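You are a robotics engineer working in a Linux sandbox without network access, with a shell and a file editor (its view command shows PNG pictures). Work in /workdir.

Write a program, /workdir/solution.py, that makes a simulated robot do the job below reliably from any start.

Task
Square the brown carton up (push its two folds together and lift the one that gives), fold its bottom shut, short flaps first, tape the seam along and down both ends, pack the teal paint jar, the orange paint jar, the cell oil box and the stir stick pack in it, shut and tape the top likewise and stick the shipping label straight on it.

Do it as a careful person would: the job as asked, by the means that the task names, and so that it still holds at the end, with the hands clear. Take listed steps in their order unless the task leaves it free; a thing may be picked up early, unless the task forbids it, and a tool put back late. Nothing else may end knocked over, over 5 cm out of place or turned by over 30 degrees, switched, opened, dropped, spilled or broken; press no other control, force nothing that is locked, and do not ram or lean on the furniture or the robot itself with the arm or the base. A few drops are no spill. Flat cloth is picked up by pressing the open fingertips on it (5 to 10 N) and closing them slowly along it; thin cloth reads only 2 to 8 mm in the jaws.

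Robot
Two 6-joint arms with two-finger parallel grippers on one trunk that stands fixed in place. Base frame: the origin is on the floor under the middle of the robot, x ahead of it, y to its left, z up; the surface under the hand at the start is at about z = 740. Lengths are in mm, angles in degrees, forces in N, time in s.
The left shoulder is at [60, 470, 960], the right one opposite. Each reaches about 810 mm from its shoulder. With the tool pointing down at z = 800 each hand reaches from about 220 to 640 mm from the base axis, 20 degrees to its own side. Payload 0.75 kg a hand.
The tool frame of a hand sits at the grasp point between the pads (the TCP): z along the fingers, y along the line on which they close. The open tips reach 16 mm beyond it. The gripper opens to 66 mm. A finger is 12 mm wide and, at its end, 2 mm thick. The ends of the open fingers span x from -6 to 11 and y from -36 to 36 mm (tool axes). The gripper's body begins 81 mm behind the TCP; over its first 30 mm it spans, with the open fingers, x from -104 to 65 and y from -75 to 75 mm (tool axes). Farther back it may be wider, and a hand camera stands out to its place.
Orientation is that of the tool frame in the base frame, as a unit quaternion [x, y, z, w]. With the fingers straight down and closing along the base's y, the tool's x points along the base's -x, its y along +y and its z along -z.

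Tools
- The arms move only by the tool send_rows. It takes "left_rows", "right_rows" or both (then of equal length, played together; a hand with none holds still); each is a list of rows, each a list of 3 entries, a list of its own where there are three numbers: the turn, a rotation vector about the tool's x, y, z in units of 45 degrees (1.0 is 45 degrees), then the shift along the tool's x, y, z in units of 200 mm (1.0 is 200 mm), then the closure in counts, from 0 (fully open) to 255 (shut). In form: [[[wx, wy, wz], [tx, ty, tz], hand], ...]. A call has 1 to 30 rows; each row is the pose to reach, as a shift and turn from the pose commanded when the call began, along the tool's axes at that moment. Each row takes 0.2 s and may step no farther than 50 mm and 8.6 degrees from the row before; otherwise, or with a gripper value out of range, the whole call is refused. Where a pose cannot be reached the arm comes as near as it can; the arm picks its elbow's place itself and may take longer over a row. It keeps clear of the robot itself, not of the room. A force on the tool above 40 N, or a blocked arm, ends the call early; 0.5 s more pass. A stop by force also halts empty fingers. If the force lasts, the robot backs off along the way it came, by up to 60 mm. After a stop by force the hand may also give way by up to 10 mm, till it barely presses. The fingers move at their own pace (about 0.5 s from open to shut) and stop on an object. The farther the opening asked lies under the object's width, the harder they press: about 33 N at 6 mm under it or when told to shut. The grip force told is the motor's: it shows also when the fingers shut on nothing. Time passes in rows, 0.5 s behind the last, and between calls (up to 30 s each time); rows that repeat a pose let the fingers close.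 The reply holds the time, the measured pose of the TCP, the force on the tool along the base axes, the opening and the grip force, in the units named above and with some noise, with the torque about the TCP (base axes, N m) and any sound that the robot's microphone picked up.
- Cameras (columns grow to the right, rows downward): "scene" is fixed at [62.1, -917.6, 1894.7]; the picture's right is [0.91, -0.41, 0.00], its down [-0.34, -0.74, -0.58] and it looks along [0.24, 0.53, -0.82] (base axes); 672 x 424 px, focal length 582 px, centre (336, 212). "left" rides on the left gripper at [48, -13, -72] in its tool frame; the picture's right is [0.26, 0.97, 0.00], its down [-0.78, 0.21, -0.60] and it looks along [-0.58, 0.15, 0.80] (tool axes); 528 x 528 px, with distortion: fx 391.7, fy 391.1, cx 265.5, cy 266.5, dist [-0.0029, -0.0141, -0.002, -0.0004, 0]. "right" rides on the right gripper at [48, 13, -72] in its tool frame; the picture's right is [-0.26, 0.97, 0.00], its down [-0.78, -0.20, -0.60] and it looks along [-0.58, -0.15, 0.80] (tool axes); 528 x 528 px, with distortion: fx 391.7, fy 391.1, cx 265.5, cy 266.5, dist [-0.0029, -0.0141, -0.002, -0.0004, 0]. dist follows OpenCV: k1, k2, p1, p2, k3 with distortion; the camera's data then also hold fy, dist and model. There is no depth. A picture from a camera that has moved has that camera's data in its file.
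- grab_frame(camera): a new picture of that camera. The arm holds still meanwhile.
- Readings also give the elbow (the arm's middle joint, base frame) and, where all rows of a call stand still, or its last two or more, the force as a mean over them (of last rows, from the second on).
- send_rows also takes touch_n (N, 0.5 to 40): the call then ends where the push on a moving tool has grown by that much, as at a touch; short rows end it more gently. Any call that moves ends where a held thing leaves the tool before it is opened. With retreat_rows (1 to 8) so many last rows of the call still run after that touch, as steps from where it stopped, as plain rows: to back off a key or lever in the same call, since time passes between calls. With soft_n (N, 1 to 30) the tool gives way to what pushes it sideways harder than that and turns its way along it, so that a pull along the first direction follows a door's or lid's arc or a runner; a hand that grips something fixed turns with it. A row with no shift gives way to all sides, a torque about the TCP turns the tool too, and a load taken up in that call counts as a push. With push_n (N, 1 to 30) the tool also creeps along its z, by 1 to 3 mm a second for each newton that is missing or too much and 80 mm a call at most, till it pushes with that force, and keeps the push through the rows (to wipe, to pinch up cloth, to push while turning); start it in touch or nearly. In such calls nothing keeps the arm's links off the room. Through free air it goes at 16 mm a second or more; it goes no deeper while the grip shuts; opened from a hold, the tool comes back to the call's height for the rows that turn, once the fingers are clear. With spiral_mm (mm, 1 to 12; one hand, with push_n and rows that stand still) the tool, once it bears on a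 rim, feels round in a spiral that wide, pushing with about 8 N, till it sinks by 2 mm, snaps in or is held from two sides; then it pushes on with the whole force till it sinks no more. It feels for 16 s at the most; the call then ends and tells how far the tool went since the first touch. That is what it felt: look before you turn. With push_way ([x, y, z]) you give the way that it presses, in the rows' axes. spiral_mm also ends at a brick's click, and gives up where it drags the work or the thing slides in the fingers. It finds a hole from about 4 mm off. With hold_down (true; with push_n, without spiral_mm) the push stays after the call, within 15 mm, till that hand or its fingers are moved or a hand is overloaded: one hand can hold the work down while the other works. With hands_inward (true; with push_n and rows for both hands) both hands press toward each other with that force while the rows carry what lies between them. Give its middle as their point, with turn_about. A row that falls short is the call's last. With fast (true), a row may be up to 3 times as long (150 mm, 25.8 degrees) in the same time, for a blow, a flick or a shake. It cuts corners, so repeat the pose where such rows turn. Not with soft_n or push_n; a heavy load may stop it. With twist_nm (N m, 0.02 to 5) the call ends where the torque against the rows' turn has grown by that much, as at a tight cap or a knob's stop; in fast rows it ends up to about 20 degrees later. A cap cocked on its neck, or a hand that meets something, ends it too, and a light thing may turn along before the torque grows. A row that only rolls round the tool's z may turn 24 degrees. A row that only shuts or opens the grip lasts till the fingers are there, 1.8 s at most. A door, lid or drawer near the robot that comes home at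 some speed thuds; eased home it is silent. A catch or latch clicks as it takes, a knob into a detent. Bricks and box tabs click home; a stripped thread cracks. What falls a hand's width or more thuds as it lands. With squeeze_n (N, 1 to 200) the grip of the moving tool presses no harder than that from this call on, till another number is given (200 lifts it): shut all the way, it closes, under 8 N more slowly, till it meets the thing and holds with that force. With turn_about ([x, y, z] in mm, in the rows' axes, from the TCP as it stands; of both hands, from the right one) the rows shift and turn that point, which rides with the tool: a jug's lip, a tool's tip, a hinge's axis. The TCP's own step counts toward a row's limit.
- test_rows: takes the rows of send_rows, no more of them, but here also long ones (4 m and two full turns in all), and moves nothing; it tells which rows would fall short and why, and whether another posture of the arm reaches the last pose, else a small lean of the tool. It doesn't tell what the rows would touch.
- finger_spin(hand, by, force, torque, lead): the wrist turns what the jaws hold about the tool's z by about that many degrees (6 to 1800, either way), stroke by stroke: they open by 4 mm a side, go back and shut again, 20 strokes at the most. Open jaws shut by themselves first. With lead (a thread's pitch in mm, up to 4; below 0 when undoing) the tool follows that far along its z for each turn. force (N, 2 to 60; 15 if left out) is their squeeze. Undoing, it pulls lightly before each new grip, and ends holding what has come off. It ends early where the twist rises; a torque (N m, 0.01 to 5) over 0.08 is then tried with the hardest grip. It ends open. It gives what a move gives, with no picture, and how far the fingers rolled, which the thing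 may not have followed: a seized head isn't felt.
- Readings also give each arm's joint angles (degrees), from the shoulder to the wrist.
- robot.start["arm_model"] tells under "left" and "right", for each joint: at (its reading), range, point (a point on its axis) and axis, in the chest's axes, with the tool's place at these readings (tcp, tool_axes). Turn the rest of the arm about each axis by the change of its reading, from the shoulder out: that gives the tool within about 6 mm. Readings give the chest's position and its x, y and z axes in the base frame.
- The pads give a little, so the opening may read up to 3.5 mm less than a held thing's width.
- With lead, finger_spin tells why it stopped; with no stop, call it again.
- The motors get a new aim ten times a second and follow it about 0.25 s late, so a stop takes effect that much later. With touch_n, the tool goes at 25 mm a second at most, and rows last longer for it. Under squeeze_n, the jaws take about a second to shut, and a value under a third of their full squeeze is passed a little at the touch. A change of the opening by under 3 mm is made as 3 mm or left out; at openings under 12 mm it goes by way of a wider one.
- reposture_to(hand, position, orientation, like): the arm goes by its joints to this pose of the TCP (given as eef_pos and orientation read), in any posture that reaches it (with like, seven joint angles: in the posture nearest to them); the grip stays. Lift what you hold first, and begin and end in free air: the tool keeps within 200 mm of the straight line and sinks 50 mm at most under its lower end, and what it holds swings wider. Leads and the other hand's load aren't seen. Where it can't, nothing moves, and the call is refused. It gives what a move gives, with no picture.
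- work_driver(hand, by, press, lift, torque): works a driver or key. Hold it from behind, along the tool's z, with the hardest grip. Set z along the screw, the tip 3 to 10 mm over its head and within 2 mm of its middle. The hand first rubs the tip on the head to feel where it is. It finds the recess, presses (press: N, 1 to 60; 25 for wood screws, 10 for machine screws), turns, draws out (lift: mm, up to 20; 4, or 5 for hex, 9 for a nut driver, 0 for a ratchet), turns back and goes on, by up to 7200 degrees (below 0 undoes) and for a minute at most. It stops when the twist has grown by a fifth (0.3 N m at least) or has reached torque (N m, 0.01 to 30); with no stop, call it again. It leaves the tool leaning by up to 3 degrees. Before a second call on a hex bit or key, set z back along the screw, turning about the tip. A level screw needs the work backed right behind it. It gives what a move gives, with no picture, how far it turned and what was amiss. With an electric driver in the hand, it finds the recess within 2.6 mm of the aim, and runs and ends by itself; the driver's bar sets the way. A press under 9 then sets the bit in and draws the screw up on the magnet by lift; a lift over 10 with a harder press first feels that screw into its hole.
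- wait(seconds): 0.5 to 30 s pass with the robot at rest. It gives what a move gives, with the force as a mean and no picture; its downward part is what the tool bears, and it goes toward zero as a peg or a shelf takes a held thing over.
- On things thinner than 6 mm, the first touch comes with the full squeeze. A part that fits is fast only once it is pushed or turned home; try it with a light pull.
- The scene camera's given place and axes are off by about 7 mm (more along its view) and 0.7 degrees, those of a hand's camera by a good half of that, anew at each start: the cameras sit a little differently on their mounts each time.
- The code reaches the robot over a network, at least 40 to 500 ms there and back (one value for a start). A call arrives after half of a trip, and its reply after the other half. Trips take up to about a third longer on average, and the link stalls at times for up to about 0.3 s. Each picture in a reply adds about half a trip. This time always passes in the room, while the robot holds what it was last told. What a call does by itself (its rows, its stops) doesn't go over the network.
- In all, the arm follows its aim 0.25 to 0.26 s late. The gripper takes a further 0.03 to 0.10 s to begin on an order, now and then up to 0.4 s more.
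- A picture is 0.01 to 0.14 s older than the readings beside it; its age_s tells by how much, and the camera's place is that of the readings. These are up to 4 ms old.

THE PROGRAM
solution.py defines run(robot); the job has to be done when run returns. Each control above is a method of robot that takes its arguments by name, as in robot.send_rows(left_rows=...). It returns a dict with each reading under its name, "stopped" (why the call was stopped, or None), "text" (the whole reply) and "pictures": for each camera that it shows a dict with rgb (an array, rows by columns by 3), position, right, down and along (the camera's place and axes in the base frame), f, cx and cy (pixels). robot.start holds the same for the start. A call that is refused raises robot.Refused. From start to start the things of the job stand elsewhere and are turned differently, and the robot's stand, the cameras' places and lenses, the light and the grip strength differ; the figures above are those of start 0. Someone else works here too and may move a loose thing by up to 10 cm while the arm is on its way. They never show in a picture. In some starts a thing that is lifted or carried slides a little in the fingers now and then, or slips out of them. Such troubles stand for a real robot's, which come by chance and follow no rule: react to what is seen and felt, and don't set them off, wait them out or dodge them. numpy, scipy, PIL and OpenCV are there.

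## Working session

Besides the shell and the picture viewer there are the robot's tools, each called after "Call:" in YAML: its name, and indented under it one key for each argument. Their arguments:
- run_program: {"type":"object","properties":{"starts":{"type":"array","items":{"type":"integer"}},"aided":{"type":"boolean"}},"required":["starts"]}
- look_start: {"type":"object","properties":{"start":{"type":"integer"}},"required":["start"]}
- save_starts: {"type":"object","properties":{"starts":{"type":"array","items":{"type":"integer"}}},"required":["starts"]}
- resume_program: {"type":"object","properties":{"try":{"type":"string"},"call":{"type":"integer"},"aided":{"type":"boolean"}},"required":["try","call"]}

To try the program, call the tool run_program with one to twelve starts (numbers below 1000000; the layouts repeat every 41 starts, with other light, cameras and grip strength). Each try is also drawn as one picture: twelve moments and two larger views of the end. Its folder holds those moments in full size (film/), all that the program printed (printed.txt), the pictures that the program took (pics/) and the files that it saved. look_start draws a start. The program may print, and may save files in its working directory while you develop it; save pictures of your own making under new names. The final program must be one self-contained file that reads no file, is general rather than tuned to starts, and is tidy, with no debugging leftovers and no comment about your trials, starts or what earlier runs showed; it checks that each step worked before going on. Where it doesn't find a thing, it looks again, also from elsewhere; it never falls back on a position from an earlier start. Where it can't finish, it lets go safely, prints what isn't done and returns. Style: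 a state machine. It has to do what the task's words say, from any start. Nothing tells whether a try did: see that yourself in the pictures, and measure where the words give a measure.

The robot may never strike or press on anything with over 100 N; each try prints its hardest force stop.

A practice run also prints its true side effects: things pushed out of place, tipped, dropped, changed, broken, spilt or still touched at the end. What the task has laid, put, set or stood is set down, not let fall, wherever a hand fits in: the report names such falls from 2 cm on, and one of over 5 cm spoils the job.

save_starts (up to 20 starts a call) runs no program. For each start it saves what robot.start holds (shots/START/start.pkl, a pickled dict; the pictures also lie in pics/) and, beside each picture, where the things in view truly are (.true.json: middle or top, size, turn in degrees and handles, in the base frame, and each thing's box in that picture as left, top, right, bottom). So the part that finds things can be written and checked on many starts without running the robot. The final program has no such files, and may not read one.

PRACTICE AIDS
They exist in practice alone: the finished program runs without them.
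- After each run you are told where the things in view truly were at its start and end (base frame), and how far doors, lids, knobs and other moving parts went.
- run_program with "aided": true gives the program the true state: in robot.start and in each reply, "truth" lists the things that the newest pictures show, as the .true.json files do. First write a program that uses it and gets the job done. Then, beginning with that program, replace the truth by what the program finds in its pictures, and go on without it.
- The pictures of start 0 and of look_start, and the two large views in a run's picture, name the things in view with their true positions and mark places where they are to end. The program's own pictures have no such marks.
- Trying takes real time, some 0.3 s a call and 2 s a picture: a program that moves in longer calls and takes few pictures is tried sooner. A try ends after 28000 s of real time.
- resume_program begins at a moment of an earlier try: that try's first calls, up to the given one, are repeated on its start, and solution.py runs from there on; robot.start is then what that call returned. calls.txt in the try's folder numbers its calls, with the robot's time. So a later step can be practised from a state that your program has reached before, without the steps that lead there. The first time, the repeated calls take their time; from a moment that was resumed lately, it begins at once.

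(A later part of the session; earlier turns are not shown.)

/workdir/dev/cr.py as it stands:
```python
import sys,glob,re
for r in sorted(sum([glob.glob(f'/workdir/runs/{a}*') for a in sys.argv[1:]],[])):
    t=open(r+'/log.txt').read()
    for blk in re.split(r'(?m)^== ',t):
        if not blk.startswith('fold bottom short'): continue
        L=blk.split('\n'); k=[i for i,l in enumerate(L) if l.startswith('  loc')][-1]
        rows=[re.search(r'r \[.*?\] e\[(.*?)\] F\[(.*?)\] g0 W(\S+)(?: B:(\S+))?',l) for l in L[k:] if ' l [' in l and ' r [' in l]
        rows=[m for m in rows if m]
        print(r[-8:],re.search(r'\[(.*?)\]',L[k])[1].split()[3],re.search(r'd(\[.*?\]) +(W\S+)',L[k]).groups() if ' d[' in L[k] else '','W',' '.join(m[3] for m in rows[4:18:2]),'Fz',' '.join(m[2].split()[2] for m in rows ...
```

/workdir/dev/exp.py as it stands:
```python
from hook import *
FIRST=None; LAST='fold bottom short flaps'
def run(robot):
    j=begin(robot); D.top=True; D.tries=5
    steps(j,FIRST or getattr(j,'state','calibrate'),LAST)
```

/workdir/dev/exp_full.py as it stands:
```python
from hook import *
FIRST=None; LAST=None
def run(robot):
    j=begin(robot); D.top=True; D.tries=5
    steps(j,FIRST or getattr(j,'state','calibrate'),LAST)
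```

Call:
resume_program:
  try: "137_start144"
  call: 176
  aided: true

```text
start 144: the program ran to its end; ended at 440 s after 82 calls; force stops 0; side effects: none; picture: runs/140_start144/film.png
truly, at the start (base frame, mm): brown carton middle [341.0, -152.0, 742.0], turned -71.0 degrees; teal paint jar middle [418.0, 189.0, 769.0], turned -106.0 degrees; brown carton inside top [299.0, -167.0, 818.0], turned -71.0 degrees; orange paint jar middle [391.0, 93.0, 769.0], turned -106.0 degrees; cell oil box middle [326.0, 231.0, 766.0], turned -106.0 degrees; stir stick pack middle [298.0, 132.0, 761.0], turned -106.0 degrees; shipping label middle [565.0, 13.0, 815.0], turned -122.0 degrees; order board middle [352.0, 156.0, 744.0], turned -106.0 degrees; brown carton left wall middle [332.0, -124.0, 748.0], turned to 2.0 degrees (shut 90.0, open 0.0); brown carton left top flap middle [412.0, -96.0, 748.0], turned to 0.0 degrees (shut 90.0, open 0.0); brown carton left bottom flap middle [251.0, -152.0, 748.0], turned to 0.0 degrees (shut 90.0, open 0.0); rumpled yellow t-shirt middle [607.0, 233.0, 776.0], its own corners (two of the hem, then the upper outer ends) [[607.0, 313.0, 742.0], [618.0, 240.0, 742.0], [515.0, 186.0, 741.0], [690.0, 288.0, 741.0]], the middle of its top edge [594.0, 151.0, 745.0], 19% lying open; brown carton front top flap middle [425.0, -124.0, 742.0], turned to 0.0 degrees (shut 90.0, open 0.0); brown carton front bottom flap middle [257.0, -181.0, 742.0], turned to 0.0 degrees (shut 90.0, open 0.0); brown carton back wall middle [390.0, -294.0, 751.0], turned to 178.0 degrees (shut 90.0, open 0.0); label feeder middle [587.0, -1.0, 777.0], turned -122.0 degrees
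truly, at the end (base frame, mm): brown carton middle [295.0, -184.0, 866.0], turned -40.0 degrees; teal paint jar middle [418.0, 189.0, 769.0], turned -106.0 degrees; brown carton inside top [344.0, -125.0, 911.0], turned -40.0 degrees; orange paint jar middle [389.0, 88.0, 769.0], turned -108.0 degrees; cell oil box middle [326.0, 231.0, 766.0], turned -106.0 degrees; stir stick pack middle [298.0, 132.0, 761.0], turned -106.0 degrees; shipping label middle [565.0, 13.0, 815.0], turned -122.0 degrees; brown carton front bottom flap middle [294.0, -184.0, 955.0], turned to -1.4 degrees (shut 90.0, open 0.0); brown carton left bottom flap middle [293.0, -84.0, 914.0], turned to 89.2 degrees (shut 90.0, open 0.0); brown carton right bottom flap middle [400.0, -170.0, 911.0], turned to 93.4 degrees (shut 90.0, open 0.0); brown carton back bottom flap middle [401.0, -66.0, 955.0], turned to -7.2 degrees (shut 90.0, open 0.0); brown carton left wall middle [264.0, -58.0, 866.0], turned to 87.4 degrees (shut 90.0, open 0.0); brown carton right wall middle [428.0, -195.0, 866.0], turned to 87.4 degrees (shut 90.0, open 0.0); brown carton back wall middle [398.0, -70.0, 866.0], turned to 92.6 degrees (shut 90.0, open 0.0); brown carton front top flap middle [295.0, -183.0, 778.0], turned to 0.2 degrees (shut 90.0, open 0.0); brown carton left top flap middle [264.0, -58.0, 782.0], turned to 0.2 degrees (shut 90.0, open 0.0)
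truly, parts that move: brown carton left wall turns from 90 (shut) to 0 (open) degrees: 2 at the start, 2 to 135 on the way, 87.4 at the end; brown carton left top flap turns from 90 (shut) to 0 (open) degrees: 0 at the start, 0 to 0.2 on the way, 0.2 at the end; brown carton left bottom flap turns from 90 (shut) to 0 (open) degrees: 0 at the start, 0 to 159.7 on the way, 89.2 at the end; brown carton front top flap turns from 90 (shut) to 0 (open) degrees: 0 at the start, -0.1 to 3.3 on the way, 0.2 at the end; brown carton front bottom flap turns from 90 (shut) to 0 (open) degrees: 0 at the start, -2.2 to 0.6 on the way, -1.4 at the end; brown carton back wall turns from 90 (shut) to 0 (open) degrees: 178 at the start, 45 to 178 on the way, 92.6 at the end; brown carton back bottom flap turns from 90 (shut) to 0 (open) degrees: 0 at the start, -17.5 to 0 on the way, -7.2 at the end; brown carton back top flap turns from 90 (shut) to 0 (open) degrees: 0 at the start, 0 to 1 on the way, 0.7 at the end
```

```bash
cd /workdir; cp dev/exp_full.py dev/exp.py; python3 dev/cr.py 138 139 140; grep -c TROUBLE runs/13[89]*/log.txt runs/140*/log.txt; cd dev; python3 dry2.py 1 13 20 27 2>&1 | tail -8
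```

```text
start145 2 ('[1 1 0]', 'W87') W 91 90 92 92 87 86 86 Fz 6 8 8 -4 2 7 7 5 -1 0 0 False
start146 -1 ('[1 0 -1]', 'W89') W 88 89 92 92 86 86 85 Fz 7 7 7 -3 5 10 5 -1 -1 0 0 False
start144 2 ('[4 -1 0]', 'W86') W 92 87 89 92 87 86 85 Fz 7 7 6 -3 6 16 5 1 0 -1 2 False
runs/138_start145/log.txt:0
runs/139_start146/log.txt:0
runs/140_start144/log.txt:0
1 x350 c595 p173  
13 x402 c629 p180 squeeze49:rgun=8 roll_over68:rgun=9 roll_over69:rgun=14 
20 x411 c654 p184 roll_over69:lgoods=4 
27 x354 c645 p184  
```

Call:
run_program:
  starts: [144,148,151,152,153,154,155,156,157,158,159,160]
  aided: true

```text
start 144: the program ran to its end; ended at 1624 s after 950 calls; force stops 0; side effects: none; picture: runs/141_start144/film.png
truly, at the start (base frame, mm): brown carton middle [341.0, -152.0, 742.0], turned -71.0 degrees; teal paint jar middle [418.0, 189.0, 769.0], turned -106.0 degrees; brown carton inside top [299.0, -167.0, 818.0], turned -71.0 degrees; orange paint jar middle [391.0, 93.0, 769.0], turned -106.0 degrees; cell oil box middle [326.0, 231.0, 766.0], turned -106.0 degrees; stir stick pack middle [298.0, 132.0, 761.0], turned -106.0 degrees; shipping label middle [565.0, 13.0, 815.0], turned -122.0 degrees; order board middle [352.0, 156.0, 744.0], turned -106.0 degrees; brown carton left wall middle [332.0, -124.0, 748.0], turned to 2.0 degrees (shut 90.0, open 0.0); brown carton left top flap middle [412.0, -96.0, 748.0], turned to 0.0 degrees (shut 90.0, open 0.0); brown carton left bottom flap middle [251.0, -152.0, 748.0], turned to 0.0 degrees (shut 90.0, open 0.0); rumpled yellow t-shirt middle [607.0, 233.0, 776.0], its own corners (two of the hem, then the upper outer ends) [[607.0, 313.0, 742.0], [618.0, 240.0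, 742.0], [515.0, 186.0, 741.0], [690.0, 288.0, 741.0]], the middle of its top edge [594.0, 151.0, 745.0], 19% lying open; brown carton front top flap middle [425.0, -124.0, 742.0], turned to 0.0 degrees (shut 90.0, open 0.0); brown carton front bottom flap middle [257.0, -181.0, 742.0], turned to 0.0 degrees (shut 90.0, open 0.0); brown carton back wall middle [390.0, -294.0, 751.0], turned to 178.0 degrees (shut 90.0, open 0.0); label feeder middle [587.0, -1.0, 777.0], turned -122.0 degrees
truly, at the end (base frame, mm): brown carton middle [405.0, -105.0, 792.0], turned -40.0 degrees; shipping label middle [377.0, -140.0, 845.0], turned -134.0 degrees; red tape gun middle [450.0, -605.0, 777.0], turned -15.0 degrees; brown carton back top flap middle [331.0, -194.0, 843.0], turned to 90.5 degrees (shut 90.0, open 0.0); tape gun board middle [447.0, -612.0, 744.0], turned -107.0 degrees; brown carton back wall middle [306.0, -223.0, 792.0], turned to 90.3 degrees (shut 90.0, open 0.0); brown carton front top flap middle [380.0, -134.0, 843.0], turned to 90.5 degrees (shut 90.0, open 0.0)
truly, parts that move: brown carton left wall turns from 90 (shut) to 0 (open) degrees: 2 at the start, 2 to 135 on the way, 89.7 at the end; brown carton left top flap turns from 90 (shut) to 0 (open) degrees: 0 at the start, 0 to 160.5 on the way, 92.9 at the end; brown carton left bottom flap turns from 90 (shut) to 0 (open) degrees: 0 at the start, 0 to 156.4 on the way, 89.7 at the end; brown carton front top flap turns from 90 (shut) to 0 (open) degrees: 0 at the start, -1.6 to 90.6 on the way, 90.5 at the end; brown carton front bottom flap turns from 90 (shut) to 0 (open) degrees: 0 at the start, -3.6 to 90.7 on the way, 90 at the end; brown carton back wall turns from 90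 (shut) to 0 (open) degrees: 178 at the start, 45 to 178 on the way, 90.3 at the end; brown carton back bottom flap turns from 90 (shut) to 0 (open) degrees: 0 at the start, -18.1 to 90.7 on the way, 90 at the end; brown carton back top flap turns from 90 (shut) to 0 (open) degrees: 0 at the start, -1.4 to 90.5 on the way, 90.5 at the end

start 148: the program ran to its end; ended at 1839 s after 962 calls; force stops 0; side effects: none; picture: runs/141_start148/film.png
truly, at the start (base frame, mm): brown carton middle [433.0, -253.0, 742.0], turned -110.0 degrees; teal paint jar middle [423.0, 110.0, 769.0], turned -83.0 degrees; brown carton inside top [391.0, -238.0, 818.0], turned -110.0 degrees; orange paint jar middle [435.0, 11.0, 769.0], turned -83.0 degrees; cell oil box middle [322.0, 112.0, 766.0], turned -83.0 degrees; stir stick pack middle [335.0, 10.0, 761.0], turned -83.0 degrees; shipping label middle [562.0, 7.0, 815.0], turned -90.0 degrees; brown carton back wall middle [383.0, -394.0, 751.0], turned to 178.0 degrees (shut 90.0, open 0.0); brown carton back bottom flap middle [299.0, -364.0, 751.0], turned to 0.0 degrees (shut 90.0, open 0.0); brown carton front bottom flap middle [349.0, -223.0, 742.0], turned to 0.0 degrees (shut 90.0, open 0.0); brown carton left wall middle [443.0, -224.0, 748.0], turned to 2.0 degrees (shut 90.0, open 0.0); brown carton left bottom flap middle [363.0, -196.0, 748.0], turned to 0.0 degrees (shut 90.0, open 0.0); brown carton back top flap middle [466.0, -424.0, 751.0], turned to 0.0 degrees (shut 90.0, open 0.0); brown carton front top flap middle [517.0, -282.0, 742.0], turned to 0.0 degrees (shut 90.0, open 0.0); brown carton left top flap middle [523.0, -253.0, 748.0], turned to 0.0 degrees (shut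 90.0, open 0.0); order board middle [375.0, 54.0, 744.0], turned -83.0 degrees
truly, at the end (base frame, mm): brown carton middle [407.0, -151.0, 792.0], turned -38.0 degrees; shipping label middle [382.0, -186.0, 845.0], turned -128.0 degrees; brown carton back top flap middle [340.0, -245.0, 843.0], turned to 90.4 degrees (shut 90.0, open 0.0); red tape gun middle [426.0, -620.0, 777.0], turned 0.0 degrees; brown carton back wall middle [317.0, -275.0, 792.0], turned to 91.9 degrees (shut 90.0, open 0.0); brown carton right wall middle [446.0, -279.0, 792.0], turned to 88.1 degrees (shut 90.0, open 0.0); brown carton front top flap middle [383.0, -181.0, 843.0], turned to 90.4 degrees (shut 90.0, open 0.0); tape gun board middle [420.0, -626.0, 744.0], turned -92.0 degrees; brown carton left top flap middle [308.0, -170.0, 838.0], turned to 91.4 degrees (shut 90.0, open 0.0)
truly, parts that move: brown carton back wall turns from 90 (shut) to 0 (open) degrees: 178 at the start, 45 to 178 on the way, 91.9 at the end; brown carton back bottom flap turns from 90 (shut) to 0 (open) degrees: 0 at the start, -18.3 to 90.5 on the way, 90 at the end; brown carton front bottom flap turns from 90 (shut) to 0 (open) degrees: 0 at the start, -4 to 90.4 on the way, 90 at the end; brown carton left wall turns from 90 (shut) to 0 (open) degrees: 2 at the start, 2 to 135 on the way, 88.1 at the end; brown carton left bottom flap turns from 90 (shut) to 0 (open) degrees: 0 at the start, 0 to 159.7 on the way, 89.7 at the end; brown carton back top flap turns from 90 (shut) to 0 (open) degrees: 0 at the start, -1.4 to 90.5 on the way, 90.4 at the end; brown carton front top flap turns from 90 (shut) to 0 (open) degrees: 0 at the start, -1.5 to 90.4 on the way, 90.4 at the end; brown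 carton left top flap turns from 90 (shut) to 0 (open) degrees: 0 at the start, 0 to 161.6 on the way, 91.4 at the end

start 151: the program ran to its end; ended at 1950 s after 983 calls; force stops 0; side effects: none; picture: runs/141_start151/film.png
truly, at the start (base frame, mm): brown carton middle [461.0, -124.0, 742.0], turned -88.0 degrees; teal paint jar middle [490.0, 182.0, 769.0], turned -103.0 degrees; brown carton inside top [417.0, -126.0, 818.0], turned -88.0 degrees; orange paint jar middle [468.0, 85.0, 769.0], turned -103.0 degrees; cell oil box middle [395.0, 219.0, 766.0], turned -103.0 degrees; stir stick pack middle [373.0, 119.0, 761.0], turned -103.0 degrees; shipping label middle [621.0, 131.0, 815.0], turned -83.0 degrees; order board middle [425.0, 146.0, 744.0], turned -103.0 degrees; brown carton left bottom flap middle [375.0, -98.0, 748.0], turned to 0.0 degrees (shut 90.0, open 0.0); brown carton front bottom flap middle [372.0, -128.0, 742.0], turned to 0.0 degrees (shut 90.0, open 0.0); label feeder middle [647.0, 134.0, 777.0], turned -83.0 degrees; rumpled yellow t-shirt middle [657.0, 333.0, 776.0], its own corners (two of the hem, then the upper outer ends) [[657.0, 413.0, 742.0], [668.0, 341.0, 742.0], [564.0, 286.0, 741.0], [740.0, 388.0, 741.0]], the middle of its top edge [644.0, 251.0, 745.0], 19% lying open; brown carton left wall middle [460.0, -94.0, 748.0], turned to 2.0 degrees (shut 90.0, open 0.0); brown carton back bottom flap middle [379.0, -278.0, 751.0], turned to 0.0 degrees (shut 90.0, open 0.0); brown carton left top flap middle [545.0, -91.0, 748.0], turned to 0.0 degrees (shut 90.0, open 0.0); brown carton right bottom flap middle [384.0, -308.0, 744.0], turned to -0.0 degrees (shut 90.0, open 0.0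)
truly, at the end (base frame, mm): brown carton middle [459.0, -111.0, 792.0], turned -38.0 degrees; shipping label middle [430.0, -147.0, 845.0], turned -132.0 degrees; red tape gun middle [489.0, -510.0, 777.0], turned 2.0 degrees; brown carton back top flap middle [386.0, -201.0, 843.0], turned to 90.4 degrees (shut 90.0, open 0.0); tape gun board middle [484.0, -521.0, 744.0], turned -90.0 degrees; brown carton right top flap middle [466.0, -213.0, 835.0], turned to 96.0 degrees (shut 90.0, open 0.0); brown carton back wall middle [363.0, -232.0, 792.0], turned to 89.1 degrees (shut 90.0, open 0.0); brown carton right wall middle [495.0, -237.0, 792.0], turned to 90.9 degrees (shut 90.0, open 0.0); brown carton front top flap middle [435.0, -142.0, 843.0], turned to 90.6 degrees (shut 90.0, open 0.0)
truly, parts that move: brown carton left bottom flap turns from 90 (shut) to 0 (open) degrees: 0 at the start, 0 to 155.5 on the way, 89.7 at the end; brown carton front bottom flap turns from 90 (shut) to 0 (open) degrees: 0 at the start, -2.1 to 90.6 on the way, 90 at the end; brown carton left wall turns from 90 (shut) to 0 (open) degrees: 2 at the start, 2 to 135 on the way, 90.9 at the end; brown carton back bottom flap turns from 90 (shut) to 0 (open) degrees: 0 at the start, -15.7 to 90.7 on the way, 90 at the end; brown carton left top flap turns from 90 (shut) to 0 (open) degrees: 0 at the start, 0 to 157.6 on the way, 93.2 at the end; brown carton right bottom flap turns from 90 (shut) to 0 (open) degrees: -0 at the start, -0 to 168.6 on the way, 89.7 at the end; brown carton right wall turns from 90 (shut) to 0 (open) degrees: 2 at the start, 2 to 135 on the way, 90.9 at the end; brown carton back wall turns from 90 (shut) to 0 (open) degrees: 178 at the start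, 45 to 178 on the way, 89.1 at the end

start 152: the program ran to its end; ended at 1931 s after 1019 calls; force stops 0; side effects: none; picture: runs/141_start152/film.png
truly, at the start (base frame, mm): brown carton middle [422.0, -131.0, 742.0], turned -79.0 degrees; teal paint jar middle [474.0, 173.0, 769.0], turned -94.0 degrees; brown carton inside top [378.0, -139.0, 818.0], turned -79.0 degrees; orange paint jar middle [466.0, 73.0, 769.0], turned -94.0 degrees; cell oil box middle [375.0, 196.0, 766.0], turned -94.0 degrees; stir stick pack middle [367.0, 93.0, 761.0], turned -94.0 degrees; shipping label middle [583.0, 100.0, 815.0], turned -108.0 degrees; brown carton back wall middle [451.0, -278.0, 751.0], turned to 178.0 degrees (shut 90.0, open 0.0); brown carton back bottom flap middle [364.0, -295.0, 751.0], turned to 0.0 degrees (shut 90.0, open 0.0); brown carton front bottom flap middle [335.0, -148.0, 742.0], turned to 0.0 degrees (shut 90.0, open 0.0); brown carton left wall middle [416.0, -101.0, 748.0], turned to 2.0 degrees (shut 90.0, open 0.0); brown carton right wall middle [457.0, -308.0, 744.0], turned to 2.0 degrees (shut 90.0, open 0.0); brown carton left bottom flap middle [333.0, -118.0, 748.0], turned to 0.0 degrees (shut 90.0, open 0.0); brown carton right bottom flap middle [373.0, -324.0, 744.0], turned to -0.0 degrees (shut 90.0, open 0.0); brown carton back top flap middle [538.0, -261.0, 751.0], turned to 0.0 degrees (shut 90.0, open 0.0); brown carton front top flap middle [509.0, -114.0, 742.0], turned to 0.0 degrees (shut 90.0, open 0.0)
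truly, at the end (base frame, mm): brown carton middle [456.0, -104.0, 792.0], turned -38.0 degrees; shipping label middle [429.0, -141.0, 845.0], turned -131.0 degrees; red tape gun middle [482.0, -500.0, 777.0], turned 3.0 degrees; brown carton back top flap middle [388.0, -197.0, 843.0], turned to 90.4 degrees (shut 90.0, open 0.0); tape gun board middle [477.0, -509.0, 744.0], turned -90.0 degrees; brown carton right top flap middle [465.0, -208.0, 836.0], turned to 94.3 degrees (shut 90.0, open 0.0); brown carton back wall middle [365.0, -228.0, 792.0], turned to 91.4 degrees (shut 90.0, open 0.0); brown carton right wall middle [495.0, -231.0, 792.0], turned to 88.6 degrees (shut 90.0, open 0.0); brown carton front top flap middle [433.0, -134.0, 843.0], turned to 90.4 degrees (shut 90.0, open 0.0); brown carton left top flap middle [357.0, -123.0, 838.0], turned to 92.3 degrees (shut 90.0, open 0.0)
truly, parts that move: brown carton back wall turns from 90 (shut) to 0 (open) degrees: 178 at the start, 45 to 178 on the way, 91.4 at the end; brown carton back bottom flap turns from 90 (shut) to 0 (open) degrees: 0 at the start, -17.7 to 90.6 on the way, 90 at the end; brown carton front bottom flap turns from 90 (shut) to 0 (open) degrees: 0 at the start, -2 to 90.5 on the way, 90 at the end; brown carton left wall turns from 90 (shut) to 0 (open) degrees: 2 at the start, 2 to 135 on the way, 88.6 at the end; brown carton right wall turns from 90 (shut) to 0 (open) degrees: 2 at the start, 2 to 135 on the way, 88.6 at the end; brown carton left bottom flap turns from 90 (shut) to 0 (open) degrees: 0 at the start, 0 to 163.7 on the way, 89.7 at the end; brown carton right bottom flap turns from 90 (shut) to 0 (open) degrees: -0 at the start, -0 to 169 on the way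, 89.7 at the end; brown carton back top flap turns from 90 (shut) to 0 (open) degrees: 0 at the start, -1.3 to 90.5 on the way, 90.4 at the end

start 153: the program ran to its end; ended at 2041 s after 1024 calls; force stops 0; side effects: none; picture: runs/141_start153/film.png
truly, at the start (base frame, mm): brown carton middle [553.0, -199.0, 742.0], turned -103.0 degrees; teal paint jar middle [508.0, 110.0, 769.0], turned -93.0 degrees; brown carton inside top [509.0, -189.0, 818.0], turned -103.0 degrees; orange paint jar middle [502.0, 10.0, 769.0], turned -93.0 degrees; cell oil box middle [409.0, 131.0, 766.0], turned -93.0 degrees; stir stick pack middle [403.0, 28.0, 761.0], turned -93.0 degrees; shipping label middle [614.0, 79.0, 815.0], turned -79.0 degrees; brown carton left bottom flap middle [476.0, -151.0, 748.0], turned to 0.0 degrees (shut 90.0, open 0.0); brown carton front bottom flap middle [466.0, -180.0, 742.0], turned to 0.0 degrees (shut 90.0, open 0.0); brown carton back bottom flap middle [433.0, -326.0, 751.0], turned to 0.0 degrees (shut 90.0, open 0.0); brown carton left wall middle [559.0, -170.0, 748.0], turned to 2.0 degrees (shut 90.0, open 0.0); order board middle [450.0, 64.0, 744.0], turned -93.0 degrees; brown carton back wall middle [519.0, -346.0, 751.0], turned to 178.0 degrees (shut 90.0, open 0.0)
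truly, at the end (base frame, mm): brown carton middle [475.0, -136.0, 792.0], turned -38.0 degrees; shipping label middle [446.0, -170.0, 845.0], turned -132.0 degrees; brown carton back top flap middle [403.0, -225.0, 843.0], turned to 90.4 degrees (shut 90.0, open 0.0); brown carton front top flap middle [452.0, -166.0, 843.0], turned to 90.5 degrees (shut 90.0, open 0.0); red tape gun middle [560.0, -567.0, 777.0], turned -19.0 degrees; brown carton left top flap middle [373.0, -153.0, 838.0], turned to 92.4 degrees (shut 90.0, open 0.0); tape gun board middle [548.0, -571.0, 744.0], turned -112.0 degrees
truly, parts that move: brown carton left bottom flap turns from 90 (shut) to 0 (open) degrees: 0 at the start, 0 to 162.5 on the way, 89.7 at the end; brown carton front bottom flap turns from 90 (shut) to 0 (open) degrees: 0 at the start, -2.4 to 90.7 on the way, 90 at the end; brown carton back bottom flap turns from 90 (shut) to 0 (open) degrees: 0 at the start, -18.3 to 90.7 on the way, 90 at the end; brown carton left wall turns from 90 (shut) to 0 (open) degrees: 2 at the start, 2 to 135 on the way, 90.5 at the end; brown carton back wall turns from 90 (shut) to 0 (open) degrees: 178 at the start, 45 to 178 on the way, 89.5 at the end; brown carton right bottom flap turns from 90 (shut) to 0 (open) degrees: -0 at the start, -0 to 166.3 on the way, 89.7 at the end; brown carton left top flap turns from 90 (shut) to 0 (open) degrees: 0 at the start, 0 to 158.7 on the way, 92.4 at the end; brown carton front top flap turns from 90 (shut) to 0 (open) degrees: 0 at the start, -2.5 to 90.6 on the way, 90.5 at the end

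start 154: the program ran to its end; ended at 1877 s after 983 calls; force stops 0; side effects: none; picture: runs/141_start154/film.png
truly, at the start (base frame, mm): brown carton middle [386.0, -336.0, 742.0], turned -96.0 degrees; teal paint jar middle [425.0, -50.0, 769.0], turned -108.0 degrees; brown carton inside top [341.0, -331.0, 818.0], turned -96.0 degrees; orange paint jar middle [394.0, -146.0, 769.0], turned -108.0 degrees; cell oil box middle [334.0, -6.0, 766.0], turned -108.0 degrees; stir stick pack middle [303.0, -104.0, 761.0], turned -108.0 degrees; shipping label middle [577.0, -29.0, 815.0], turned -92.0 degrees; brown carton back wall middle [371.0, -485.0, 751.0], turned to 178.0 degrees (shut 90.0, open 0.0); brown carton left wall middle [389.0, -306.0, 748.0], turned to 2.0 degrees (shut 90.0, open 0.0); brown carton back bottom flap middle [282.0, -476.0, 751.0], turned to 0.0 degrees (shut 90.0, open 0.0); brown carton left bottom flap middle [304.0, -297.0, 748.0], turned to 0.0 degrees (shut 90.0, open 0.0); brown carton front bottom flap middle [297.0, -327.0, 742.0], turned to 0.0 degrees (shut 90.0, open 0.0); brown carton back top flap middle [459.0, -494.0, 751.0], turned to 0.0 degrees (shut 90.0, open 0.0); brown carton left top flap middle [473.0, -314.0, 748.0], turned to 0.0 degrees (shut 90.0, open 0.0); brown carton front top flap middle [474.0, -344.0, 742.0], turned to 0.0 degrees (shut 90.0, open 0.0); red tape gun middle [433.0, -707.0, 777.0], turned -2.0 degrees
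truly, at the end (base frame, mm): brown carton middle [408.0, -297.0, 792.0], turned -37.0 degrees; shipping label middle [379.0, -331.0, 845.0], turned -128.0 degrees; brown carton back top flap middle [338.0, -390.0, 843.0], turned to 90.5 degrees (shut 90.0, open 0.0); brown carton front top flap middle [385.0, -328.0, 843.0], turned to 90.5 degrees (shut 90.0, open 0.0); brown carton left top flap middle [307.0, -317.0, 837.0], turned to 92.8 degrees (shut 90.0, open 0.0); brown carton left wall middle [276.0, -295.0, 792.0], turned to 89.8 degrees (shut 90.0, open 0.0); red tape gun middle [440.0, -706.0, 777.0], turned -1.0 degrees
truly, parts that move: brown carton back wall turns from 90 (shut) to 0 (open) degrees: 178 at the start, 45 to 178 on the way, 90.2 at the end; brown carton left wall turns from 90 (shut) to 0 (open) degrees: 2 at the start, 2 to 135 on the way, 89.8 at the end; brown carton back bottom flap turns from 90 (shut) to 0 (open) degrees: 0 at the start, -16.8 to 90.7 on the way, 90 at the end; brown carton left bottom flap turns from 90 (shut) to 0 (open) degrees: 0 at the start, 0 to 157.7 on the way, 89.7 at the end; brown carton front bottom flap turns from 90 (shut) to 0 (open) degrees: 0 at the start, -4.2 to 90.7 on the way, 90 at the end; brown carton back top flap turns from 90 (shut) to 0 (open) degrees: 0 at the start, -1.7 to 90.5 on the way, 90.5 at the end; brown carton left top flap turns from 90 (shut) to 0 (open) degrees: 0 at the start, 0 to 159.5 on the way, 92.8 at the end; brown carton front top flap turns from 90 (shut) to 0 (open) degrees: 0 at the start, -2.1 to 90.6 on the way, 90.5 at the end

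start 155: the program ran to its end; ended at 1764 s after 950 calls; force stops 0; side effects: none; picture: runs/141_start155/film.png
truly, at the start (base frame, mm): brown carton middle [449.0, -116.0, 742.0], turned -84.0 degrees; teal paint jar middle [334.0, 62.0, 769.0], turned 92.0 degrees; brown carton inside top [404.0, -121.0, 818.0], turned -84.0 degrees; orange paint jar middle [330.0, 161.0, 769.0], turned 92.0 degrees; cell oil box middle [435.0, 51.0, 766.0], turned 92.0 degrees; stir stick pack middle [430.0, 154.0, 761.0], turned 92.0 degrees; shipping label middle [580.0, 117.0, 815.0], turned -97.0 degrees; order board middle [387.0, 114.0, 744.0], turned 92.0 degrees; brown carton left bottom flap middle [361.0, -96.0, 748.0], turned to 0.0 degrees (shut 90.0, open 0.0); brown carton front bottom flap middle [360.0, -126.0, 742.0], turned to 0.0 degrees (shut 90.0, open 0.0); brown carton left wall middle [445.0, -86.0, 748.0], turned to 2.0 degrees (shut 90.0, open 0.0); brown carton back bottom flap middle [377.0, -275.0, 751.0], turned to 0.0 degrees (shut 90.0, open 0.0); brown carton right bottom flap middle [384.0, -304.0, 744.0], turned to -0.0 degrees (shut 90.0, open 0.0); brown carton back wall middle [465.0, -265.0, 751.0], turned to 178.0 degrees (shut 90.0, open 0.0); brown carton right wall middle [468.0, -295.0, 744.0], turned to 2.0 degrees (shut 90.0, open 0.0); brown carton left top flap middle [530.0, -77.0, 748.0], turned to 0.0 degrees (shut 90.0, open 0.0)
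truly, at the end (base frame, mm): brown carton middle [405.0, -101.0, 792.0], turned -38.0 degrees; shipping label middle [375.0, -139.0, 845.0], turned -134.0 degrees; red tape gun middle [453.0, -496.0, 777.0], turned 2.0 degrees; tape gun board middle [439.0, -507.0, 744.0], turned -91.0 degrees; brown carton right top flap middle [413.0, -206.0, 837.0], turned to 92.8 degrees (shut 90.0, open 0.0); brown carton back top flap middle [337.0, -194.0, 843.0], turned to 90.3 degrees (shut 90.0, open 0.0); brown carton right wall middle [443.0, -228.0, 792.0], turned to 88.0 degrees (shut 90.0, open 0.0); brown carton front top flap middle [381.0, -131.0, 843.0], turned to 90.4 degrees (shut 90.0, open 0.0); rumpled yellow t-shirt middle [607.0, 333.0, 776.0], its own corners (two of the hem, then the upper outer ends) [[607.0, 413.0, 742.0], [618.0, 340.0, 742.0], [515.0, 286.0, 741.0], [690.0, 388.0, 741.0]], the middle of its top edge [594.0, 251.0, 745.0], 19% lying open
truly, parts that move: brown carton left bottom flap turns from 90 (shut) to 0 (open) degrees: 0 at the start, 0 to 166.9 on the way, 89.7 at the end; brown carton front bottom flap turns from 90 (shut) to 0 (open) degrees: 0 at the start, -2.6 to 90.5 on the way, 90 at the end; brown carton left wall turns from 90 (shut) to 0 (open) degrees: 2 at the start, 2 to 135 on the way, 88 at the end; brown carton back bottom flap turns from 90 (shut) to 0 (open) degrees: 0 at the start, -16.3 to 90.5 on the way, 90 at the end; brown carton right bottom flap turns from 90 (shut) to 0 (open) degrees: -0 at the start, -0 to 165.2 on the way, 89.7 at the end; brown carton back wall turns from 90 (shut) to 0 (open) degrees: 178 at the start, 45 to 178 on the way, 92 at the end; brown carton right wall turns from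 90 (shut) to 0 (open) degrees: 2 at the start, 2 to 135 on the way, 88 at the end; brown carton left top flap turns from 90 (shut) to 0 (open) degrees: 0 at the start, 0 to 160 on the way, 91.1 at the end

start 156: the program ran to its end; ended at 2049 s after 977 calls; force stops 0; side effects: none; picture: runs/141_start156/film.png
truly, at the start (base frame, mm): brown carton middle [436.0, -271.0, 742.0], turned 1.0 degrees; teal paint jar middle [302.0, 136.0, 769.0], turned 14.0 degrees; brown carton inside top [437.0, -316.0, 818.0], turned 1.0 degrees; orange paint jar middle [399.0, 160.0, 769.0], turned 14.0 degrees; cell oil box middle [312.0, 35.0, 766.0], turned 14.0 degrees; stir stick pack middle [412.0, 60.0, 761.0], turned 14.0 degrees; shipping label middle [578.0, -34.0, 815.0], turned -101.0 degrees; brown carton left bottom flap middle [407.0, -356.0, 748.0], turned to 0.0 degrees (shut 90.0, open 0.0); brown carton front bottom flap middle [437.0, -360.0, 742.0], turned to 0.0 degrees (shut 90.0, open 0.0); brown carton left wall middle [406.0, -271.0, 748.0], turned to 2.0 degrees (shut 90.0, open 0.0); brown carton back bottom flap middle [587.0, -358.0, 751.0], turned to 0.0 degrees (shut 90.0, open 0.0); order board middle [364.0, 95.0, 744.0], turned 14.0 degrees; brown carton right bottom flap middle [617.0, -354.0, 744.0], turned to -0.0 degrees (shut 90.0, open 0.0); brown carton back wall middle [586.0, -269.0, 751.0], turned to 178.0 degrees (shut 90.0, open 0.0); brown carton left top flap middle [405.0, -186.0, 748.0], turned to 0.0 degrees (shut 90.0, open 0.0); brown carton front top flap middle [435.0, -182.0, 742.0], turned to 0.0 degrees (shut 90.0, open 0.0)
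truly, at the end (base frame, mm): brown carton middle [410.0, -111.0, 792.0], turned -39.0 degrees; shipping label middle [382.0, -148.0, 845.0], turned -131.0 degrees; brown carton right top flap middle [416.0, -216.0, 836.0], turned to 94.9 degrees (shut 90.0, open 0.0); brown carton back top flap middle [340.0, -203.0, 843.0], turned to 90.5 degrees (shut 90.0, open 0.0); brown carton right wall middle [446.0, -239.0, 792.0], turned to 88.8 degrees (shut 90.0, open 0.0); brown carton back wall middle [315.0, -232.0, 792.0], turned to 91.2 degrees (shut 90.0, open 0.0); red tape gun middle [457.0, -691.0, 777.0], turned 24.0 degrees; brown carton front top flap middle [386.0, -141.0, 843.0], turned to 90.6 degrees (shut 90.0, open 0.0)
truly, parts that move: brown carton left bottom flap turns from 90 (shut) to 0 (open) degrees: 0 at the start, 0 to 158.3 on the way, 89.7 at the end; brown carton front bottom flap turns from 90 (shut) to 0 (open) degrees: 0 at the start, -2.1 to 90.6 on the way, 90 at the end; brown carton left wall turns from 90 (shut) to 0 (open) degrees: 2 at the start, 2 to 135 on the way, 88.8 at the end; brown carton back bottom flap turns from 90 (shut) to 0 (open) degrees: 0 at the start, -18.3 to 90.7 on the way, 90 at the end; brown carton right bottom flap turns from 90 (shut) to 0 (open) degrees: -0 at the start, -0.1 to 168.6 on the way, 89.7 at the end; brown carton back wall turns from 90 (shut) to 0 (open) degrees: 178 at the start, 45 to 178 on the way, 91.2 at the end; brown carton left top flap turns from 90 (shut) to 0 (open) degrees: 0 at the start, 0 to 160.4 on the way, 95.8 at the end; brown carton front top flap turns from 90 (shut) to 0 (open) degrees: 0 at the start, -1.6 to 90.7 on the way, 90.6 at the end

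start 157: the program ran to its end; ended at 2011 s after 1068 calls; force stops 0; side effects: none; picture: runs/141_start157/film.png
truly, at the start (base frame, mm): brown carton middle [413.0, -319.0, 742.0], turned -101.0 degrees; teal paint jar middle [440.0, -33.0, 769.0], turned -87.0 degrees; brown carton inside top [369.0, -310.0, 818.0], turned -101.0 degrees; orange paint jar middle [444.0, -132.0, 769.0], turned -87.0 degrees; cell oil box middle [339.0, -22.0, 766.0], turned -87.0 degrees; stir stick pack middle [344.0, -125.0, 761.0], turned -87.0 degrees; shipping label middle [558.0, -95.0, 815.0], turned -98.0 degrees; order board middle [387.0, -85.0, 744.0], turned -87.0 degrees; brown carton front bottom flap middle [326.0, -302.0, 742.0], turned to 0.0 degrees (shut 90.0, open 0.0); brown carton left bottom flap middle [335.0, -273.0, 748.0], turned to 0.0 degrees (shut 90.0, open 0.0); brown carton back bottom flap middle [297.0, -449.0, 751.0], turned to 0.0 degrees (shut 90.0, open 0.0); brown carton left wall middle [418.0, -289.0, 748.0], turned to 2.0 degrees (shut 90.0, open 0.0); brown carton back wall middle [385.0, -466.0, 751.0], turned to 178.0 degrees (shut 90.0, open 0.0); brown carton right bottom flap middle [295.0, -480.0, 744.0], turned to -0.0 degrees (shut 90.0, open 0.0); brown carton right wall middle [379.0, -496.0, 744.0], turned to 2.0 degrees (shut 90.0, open 0.0); brown carton left top flap middle [502.0, -305.0, 748.0], turned to 0.0 degrees (shut 90.0, open 0.0)
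truly, at the end (base frame, mm): brown carton middle [408.0, -281.0, 792.0], turned -39.0 degrees; shipping label middle [381.0, -319.0, 845.0], turned -134.0 degrees; brown carton back top flap middle [339.0, -374.0, 843.0], turned to 90.4 degrees (shut 90.0, open 0.0); brown carton right top flap middle [414.0, -387.0, 837.0], turned to 93.1 degrees (shut 90.0, open 0.0); brown carton front top flap middle [384.0, -311.0, 843.0], turned to 90.3 degrees (shut 90.0, open 0.0); brown carton left top flap middle [309.0, -298.0, 839.0], turned to 90.8 degrees (shut 90.0, open 0.0); brown carton back wall middle [315.0, -404.0, 792.0], turned to 92.1 degrees (shut 90.0, open 0.0); brown carton right wall middle [444.0, -410.0, 792.0], turned to 87.9 degrees (shut 90.0, open 0.0); brown carton left wall middle [278.0, -275.0, 792.0], turned to 87.9 degrees (shut 90.0, open 0.0); red tape gun middle [470.0, -718.0, 777.0], turned -4.0 degrees
truly, parts that move: brown carton front bottom flap turns from 90 (shut) to 0 (open) degrees: 0 at the start, -2 to 90.4 on the way, 90 at the end; brown carton left bottom flap turns from 90 (shut) to 0 (open) degrees: 0 at the start, 0 to 160.9 on the way, 89.7 at the end; brown carton back bottom flap turns from 90 (shut) to 0 (open) degrees: 0 at the start, -15.3 to 90.4 on the way, 90 at the end; brown carton left wall turns from 90 (shut) to 0 (open) degrees: 2 at the start, 2 to 135 on the way, 87.9 at the end; brown carton back wall turns from 90 (shut) to 0 (open) degrees: 178 at the start, 45 to 178 on the way, 92.1 at the end; brown carton right bottom flap turns from 90 (shut) to 0 (open) degrees: -0 at the start, -0 to 162.2 on the way, 89.7 at the end; brown carton right wall turns from 90 (shut) to 0 (open) degrees: 2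 at the start, 2 to 135 on the way, 87.9 at the end; brown carton left top flap turns from 90 (shut) to 0 (open) degrees: 0 at the start, 0 to 161 on the way, 90.8 at the end

start 158: the program ran to its end; ended at 1714 s after 894 calls; force stops 0; side effects: none; picture: runs/141_start158/film.png
truly, at the start (base frame, mm): teal paint jar middle [416.0, 227.0, 769.0], turned -100.0 degrees; brown carton inside top [329.0, -176.0, 818.0], turned -96.0 degrees; orange paint jar middle [398.0, 128.0, 769.0], turned -100.0 degrees; cell oil box middle [320.0, 259.0, 766.0], turned -100.0 degrees; stir stick pack middle [302.0, 157.0, 761.0], turned -100.0 degrees; shipping label middle [534.0, 11.0, 815.0], turned -102.0 degrees; brown carton front top flap middle [462.0, -190.0, 742.0], turned to 0.0 degrees (shut 90.0, open 0.0); brown carton left top flap middle [461.0, -159.0, 748.0], turned to 0.0 degrees (shut 90.0, open 0.0); brown carton left wall middle [377.0, -151.0, 748.0], turned to 2.0 degrees (shut 90.0, open 0.0); brown carton back top flap middle [447.0, -339.0, 751.0], turned to 0.0 degrees (shut 90.0, open 0.0); brown carton back wall middle [359.0, -330.0, 751.0], turned to 178.0 degrees (shut 90.0, open 0.0); brown carton right top flap middle [440.0, -368.0, 744.0], turned to -0.0 degrees (shut 90.0, open 0.0); brown carton right wall middle [356.0, -360.0, 744.0], turned to 2.0 degrees (shut 90.0, open 0.0); brown carton left bottom flap middle [292.0, -142.0, 748.0], turned to 0.0 degrees (shut 90.0, open 0.0); brown carton front bottom flap middle [285.0, -172.0, 742.0], turned to 0.0 degrees (shut 90.0, open 0.0); brown carton back bottom flap middle [270.0, -321.0, 751.0], turned to 0.0 degrees (shut 90.0, open 0.0)
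truly, at the end (base frame, mm): brown carton middle [408.0, -100.0, 792.0], turned -40.0 degrees; shipping label middle [378.0, -133.0, 845.0], turned -132.0 degrees; red tape gun middle [446.0, -565.0, 777.0], turned -5.0 degrees; brown carton right top flap middle [412.0, -204.0, 836.0], turned to 94.2 degrees (shut 90.0, open 0.0); brown carton back top flap middle [335.0, -190.0, 843.0], turned to 90.5 degrees (shut 90.0, open 0.0); tape gun board middle [441.0, -573.0, 744.0], turned -98.0 degrees; brown carton right wall middle [441.0, -228.0, 792.0], turned to 89.0 degrees (shut 90.0, open 0.0); brown carton back wall middle [311.0, -219.0, 792.0], turned to 91.0 degrees (shut 90.0, open 0.0); brown carton front top flap middle [383.0, -129.0, 843.0], turned to 90.5 degrees (shut 90.0, open 0.0)
truly, parts that move: brown carton front top flap turns from 90 (shut) to 0 (open) degrees: 0 at the start, -1.3 to 90.6 on the way, 90.5 at the end; brown carton left top flap turns from 90 (shut) to 0 (open) degrees: 0 at the start, 0 to 164.4 on the way, 94.7 at the end; brown carton left wall turns from 90 (shut) to 0 (open) degrees: 2 at the start, 2 to 135 on the way, 89 at the end; brown carton back top flap turns from 90 (shut) to 0 (open) degrees: 0 at the start, -1.3 to 90.6 on the way, 90.5 at the end; brown carton back wall turns from 90 (shut) to 0 (open) degrees: 178 at the start, 45 to 178 on the way, 91 at the end; brown carton right top flap turns from 90 (shut) to 0 (open) degrees: -0 at the start, -0 to 164.4 on the way, 94.2 at the end; brown carton right wall turns from 90 (shut) to 0 (open) degrees: 2 at the start, 2 to 135 on the way, 89 at the end; brown carton left bottom flap turns from 90 (shut) to 0 (open) degrees: 0 at the start, 0 to 159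 on the way, 89.7 at the end

start 159: the program ran to its end; ended at 2048 s after 972 calls; force stops 0; side effects: none; picture: runs/141_start159/film.png
truly, at the start (base frame, mm): brown carton middle [406.0, -86.0, 742.0], turned -55.0 degrees; teal paint jar middle [413.0, 270.0, 769.0], turned -82.0 degrees; brown carton inside top [370.0, -111.0, 818.0], turned -55.0 degrees; orange paint jar middle [428.0, 171.0, 769.0], turned -82.0 degrees; cell oil box middle [312.0, 270.0, 766.0], turned -82.0 degrees; stir stick pack middle [327.0, 168.0, 761.0], turned -82.0 degrees; shipping label middle [580.0, 149.0, 815.0], turned -112.0 degrees; brown carton left bottom flap middle [319.0, -109.0, 748.0], turned to 0.0 degrees (shut 90.0, open 0.0); brown carton front bottom flap middle [333.0, -136.0, 742.0], turned to 0.0 degrees (shut 90.0, open 0.0); brown carton left wall middle [389.0, -61.0, 748.0], turned to 2.0 degrees (shut 90.0, open 0.0); brown carton left top flap middle [459.0, -13.0, 748.0], turned to 0.0 degrees (shut 90.0, open 0.0); brown carton back bottom flap middle [418.0, -260.0, 751.0], turned to 0.0 degrees (shut 90.0, open 0.0); brown carton front top flap middle [480.0, -35.0, 742.0], turned to 0.0 degrees (shut 90.0, open 0.0); brown carton back wall middle [491.0, -209.0, 751.0], turned to 178.0 degrees (shut 90.0, open 0.0); brown carton right bottom flap middle [438.0, -282.0, 744.0], turned to -0.0 degrees (shut 90.0, open 0.0); brown carton right wall middle [508.0, -234.0, 744.0], turned to 2.0 degrees (shut 90.0, open 0.0)
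truly, at the end (base frame, mm): brown carton middle [408.0, -107.0, 792.0], turned -41.0 degrees; shipping label middle [382.0, -141.0, 845.0], turned -134.0 degrees; red tape gun middle [444.0, -505.0, 777.0], turned 11.0 degrees; tape gun board middle [431.0, -513.0, 744.0], turned -83.0 degrees; brown carton right top flap middle [411.0, -212.0, 836.0], turned to 94.9 degrees (shut 90.0, open 0.0); brown carton back top flap middle [336.0, -197.0, 843.0], turned to 90.4 degrees (shut 90.0, open 0.0); brown carton right wall middle [440.0, -236.0, 792.0], turned to 88.3 degrees (shut 90.0, open 0.0); brown carton back wall middle [311.0, -226.0, 792.0], turned to 91.7 degrees (shut 90.0, open 0.0); rumpled yellow t-shirt middle [607.0, 333.0, 776.0], its own corners (two of the hem, then the upper outer ends) [[607.0, 413.0, 742.0], [618.0, 340.0, 742.0], [515.0, 286.0, 741.0], [690.0, 388.0, 741.0]], the middle of its top edge [594.0, 251.0, 745.0], 19% lying open; brown carton front top flap middle [383.0, -136.0, 843.0], turned to 90.4 degrees (shut 90.0, open 0.0)
truly, parts that move: brown carton left bottom flap turns from 90 (shut) to 0 (open) degrees: 0 at the start, 0 to 161.7 on the way, 89.7 at the end; brown carton front bottom flap turns from 90 (shut) to 0 (open) degrees: 0 at the start, -2.1 to 90.5 on the way, 90 at the end; brown carton left wall turns from 90 (shut) to 0 (open) degrees: 2 at the start, 2 to 135 on the way, 88.3 at the end; brown carton left top flap turns from 90 (shut) to 0 (open) degrees: 0 at the start, 0 to 158.2 on the way, 93.3 at the end; brown carton back bottom flap turns from 90 (shut) to 0 (open) degrees: 0 at the start, -17.2 to 90.6 on the way, 90 at the end; brown carton front top flap turns from 90 (shut) to 0 (open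) degrees: 0 at the start, -1.8 to 90.5 on the way, 90.4 at the end; brown carton back wall turns from 90 (shut) to 0 (open) degrees: 178 at the start, 45 to 178 on the way, 91.7 at the end; brown carton right bottom flap turns from 90 (shut) to 0 (open) degrees: -0 at the start, -0 to 167.1 on the way, 89.7 at the end

start 160: the program ran to its end; ended at 1722 s after 917 calls; force stops 0; side effects: none; picture: runs/141_start160/film.png
truly, at the start (base frame, mm): brown carton middle [400.0, -217.0, 742.0], turned -90.0 degrees; teal paint jar middle [330.0, 114.0, 769.0], turned 98.0 degrees; brown carton inside top [355.0, -217.0, 818.0], turned -90.0 degrees; orange paint jar middle [317.0, 213.0, 769.0], turned 98.0 degrees; cell oil box middle [432.0, 113.0, 766.0], turned 98.0 degrees; stir stick pack middle [417.0, 215.0, 761.0], turned 98.0 degrees; shipping label middle [554.0, 3.0, 815.0], turned -90.0 degrees; order board middle [378.0, 171.0, 744.0], turned 98.0 degrees; brown carton left bottom flap middle [315.0, -187.0, 748.0], turned to 0.0 degrees (shut 90.0, open 0.0); brown carton left wall middle [400.0, -187.0, 748.0], turned to 2.0 degrees (shut 90.0, open 0.0); brown carton front bottom flap middle [311.0, -217.0, 742.0], turned to 0.0 degrees (shut 90.0, open 0.0); brown carton left top flap middle [485.0, -187.0, 748.0], turned to 0.0 degrees (shut 90.0, open 0.0); brown carton front top flap middle [489.0, -217.0, 742.0], turned to 0.0 degrees (shut 90.0, open 0.0); brown carton back bottom flap middle [311.0, -367.0, 751.0], turned to 0.0 degrees (shut 90.0, open 0.0); brown carton back wall middle [400.0, -367.0, 751.0], turned to 178.0 degrees (shut 90.0, open 0.0); brown carton right bottom flap middle [315.0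, -397.0, 744.0], turned to -0.0 degrees (shut 90.0, open 0.0)
truly, at the end (base frame, mm): brown carton middle [405.0, -102.0, 792.0], turned -35.0 degrees; shipping label middle [377.0, -139.0, 845.0], turned -128.0 degrees; brown carton back top flap middle [338.0, -197.0, 843.0], turned to 90.5 degrees (shut 90.0, open 0.0); brown carton right top flap middle [416.0, -205.0, 837.0], turned to 93.9 degrees (shut 90.0, open 0.0); red tape gun middle [426.0, -669.0, 777.0], turned 14.0 degrees; brown carton back wall middle [316.0, -228.0, 792.0], turned to 90.3 degrees (shut 90.0, open 0.0); tape gun board middle [440.0, -627.0, 744.0], turned -90.0 degrees; brown carton right wall middle [447.0, -227.0, 792.0], turned to 89.7 degrees (shut 90.0, open 0.0); brown carton front top flap middle [382.0, -133.0, 843.0], turned to 90.5 degrees (shut 90.0, open 0.0)
truly, parts that move: brown carton left bottom flap turns from 90 (shut) to 0 (open) degrees: 0 at the start, 0 to 159.4 on the way, 89.7 at the end; brown carton left wall turns from 90 (shut) to 0 (open) degrees: 2 at the start, 2 to 135 on the way, 89.7 at the end; brown carton front bottom flap turns from 90 (shut) to 0 (open) degrees: 0 at the start, -2 to 90.7 on the way, 90 at the end; brown carton left top flap turns from 90 (shut) to 0 (open) degrees: 0 at the start, 0 to 160.9 on the way, 93.8 at the end; brown carton front top flap turns from 90 (shut) to 0 (open) degrees: 0 at the start, -2.2 to 90.6 on the way, 90.5 at the end; brown carton back bottom flap turns from 90 (shut) to 0 (open) degrees: 0 at the start, -19.3 to 90.7 on the way, 90 at the end; brown carton back wall turns from 90 (shut) to 0 (open) degrees: 178 at the start, 45 to 178 on the way, 90.3 at the end; brown carton right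 bottom flap turns from 90 (shut) to 0 (open) degrees: -0 at the start, -0 to 167.3 on the way, 89.7 at the end
```

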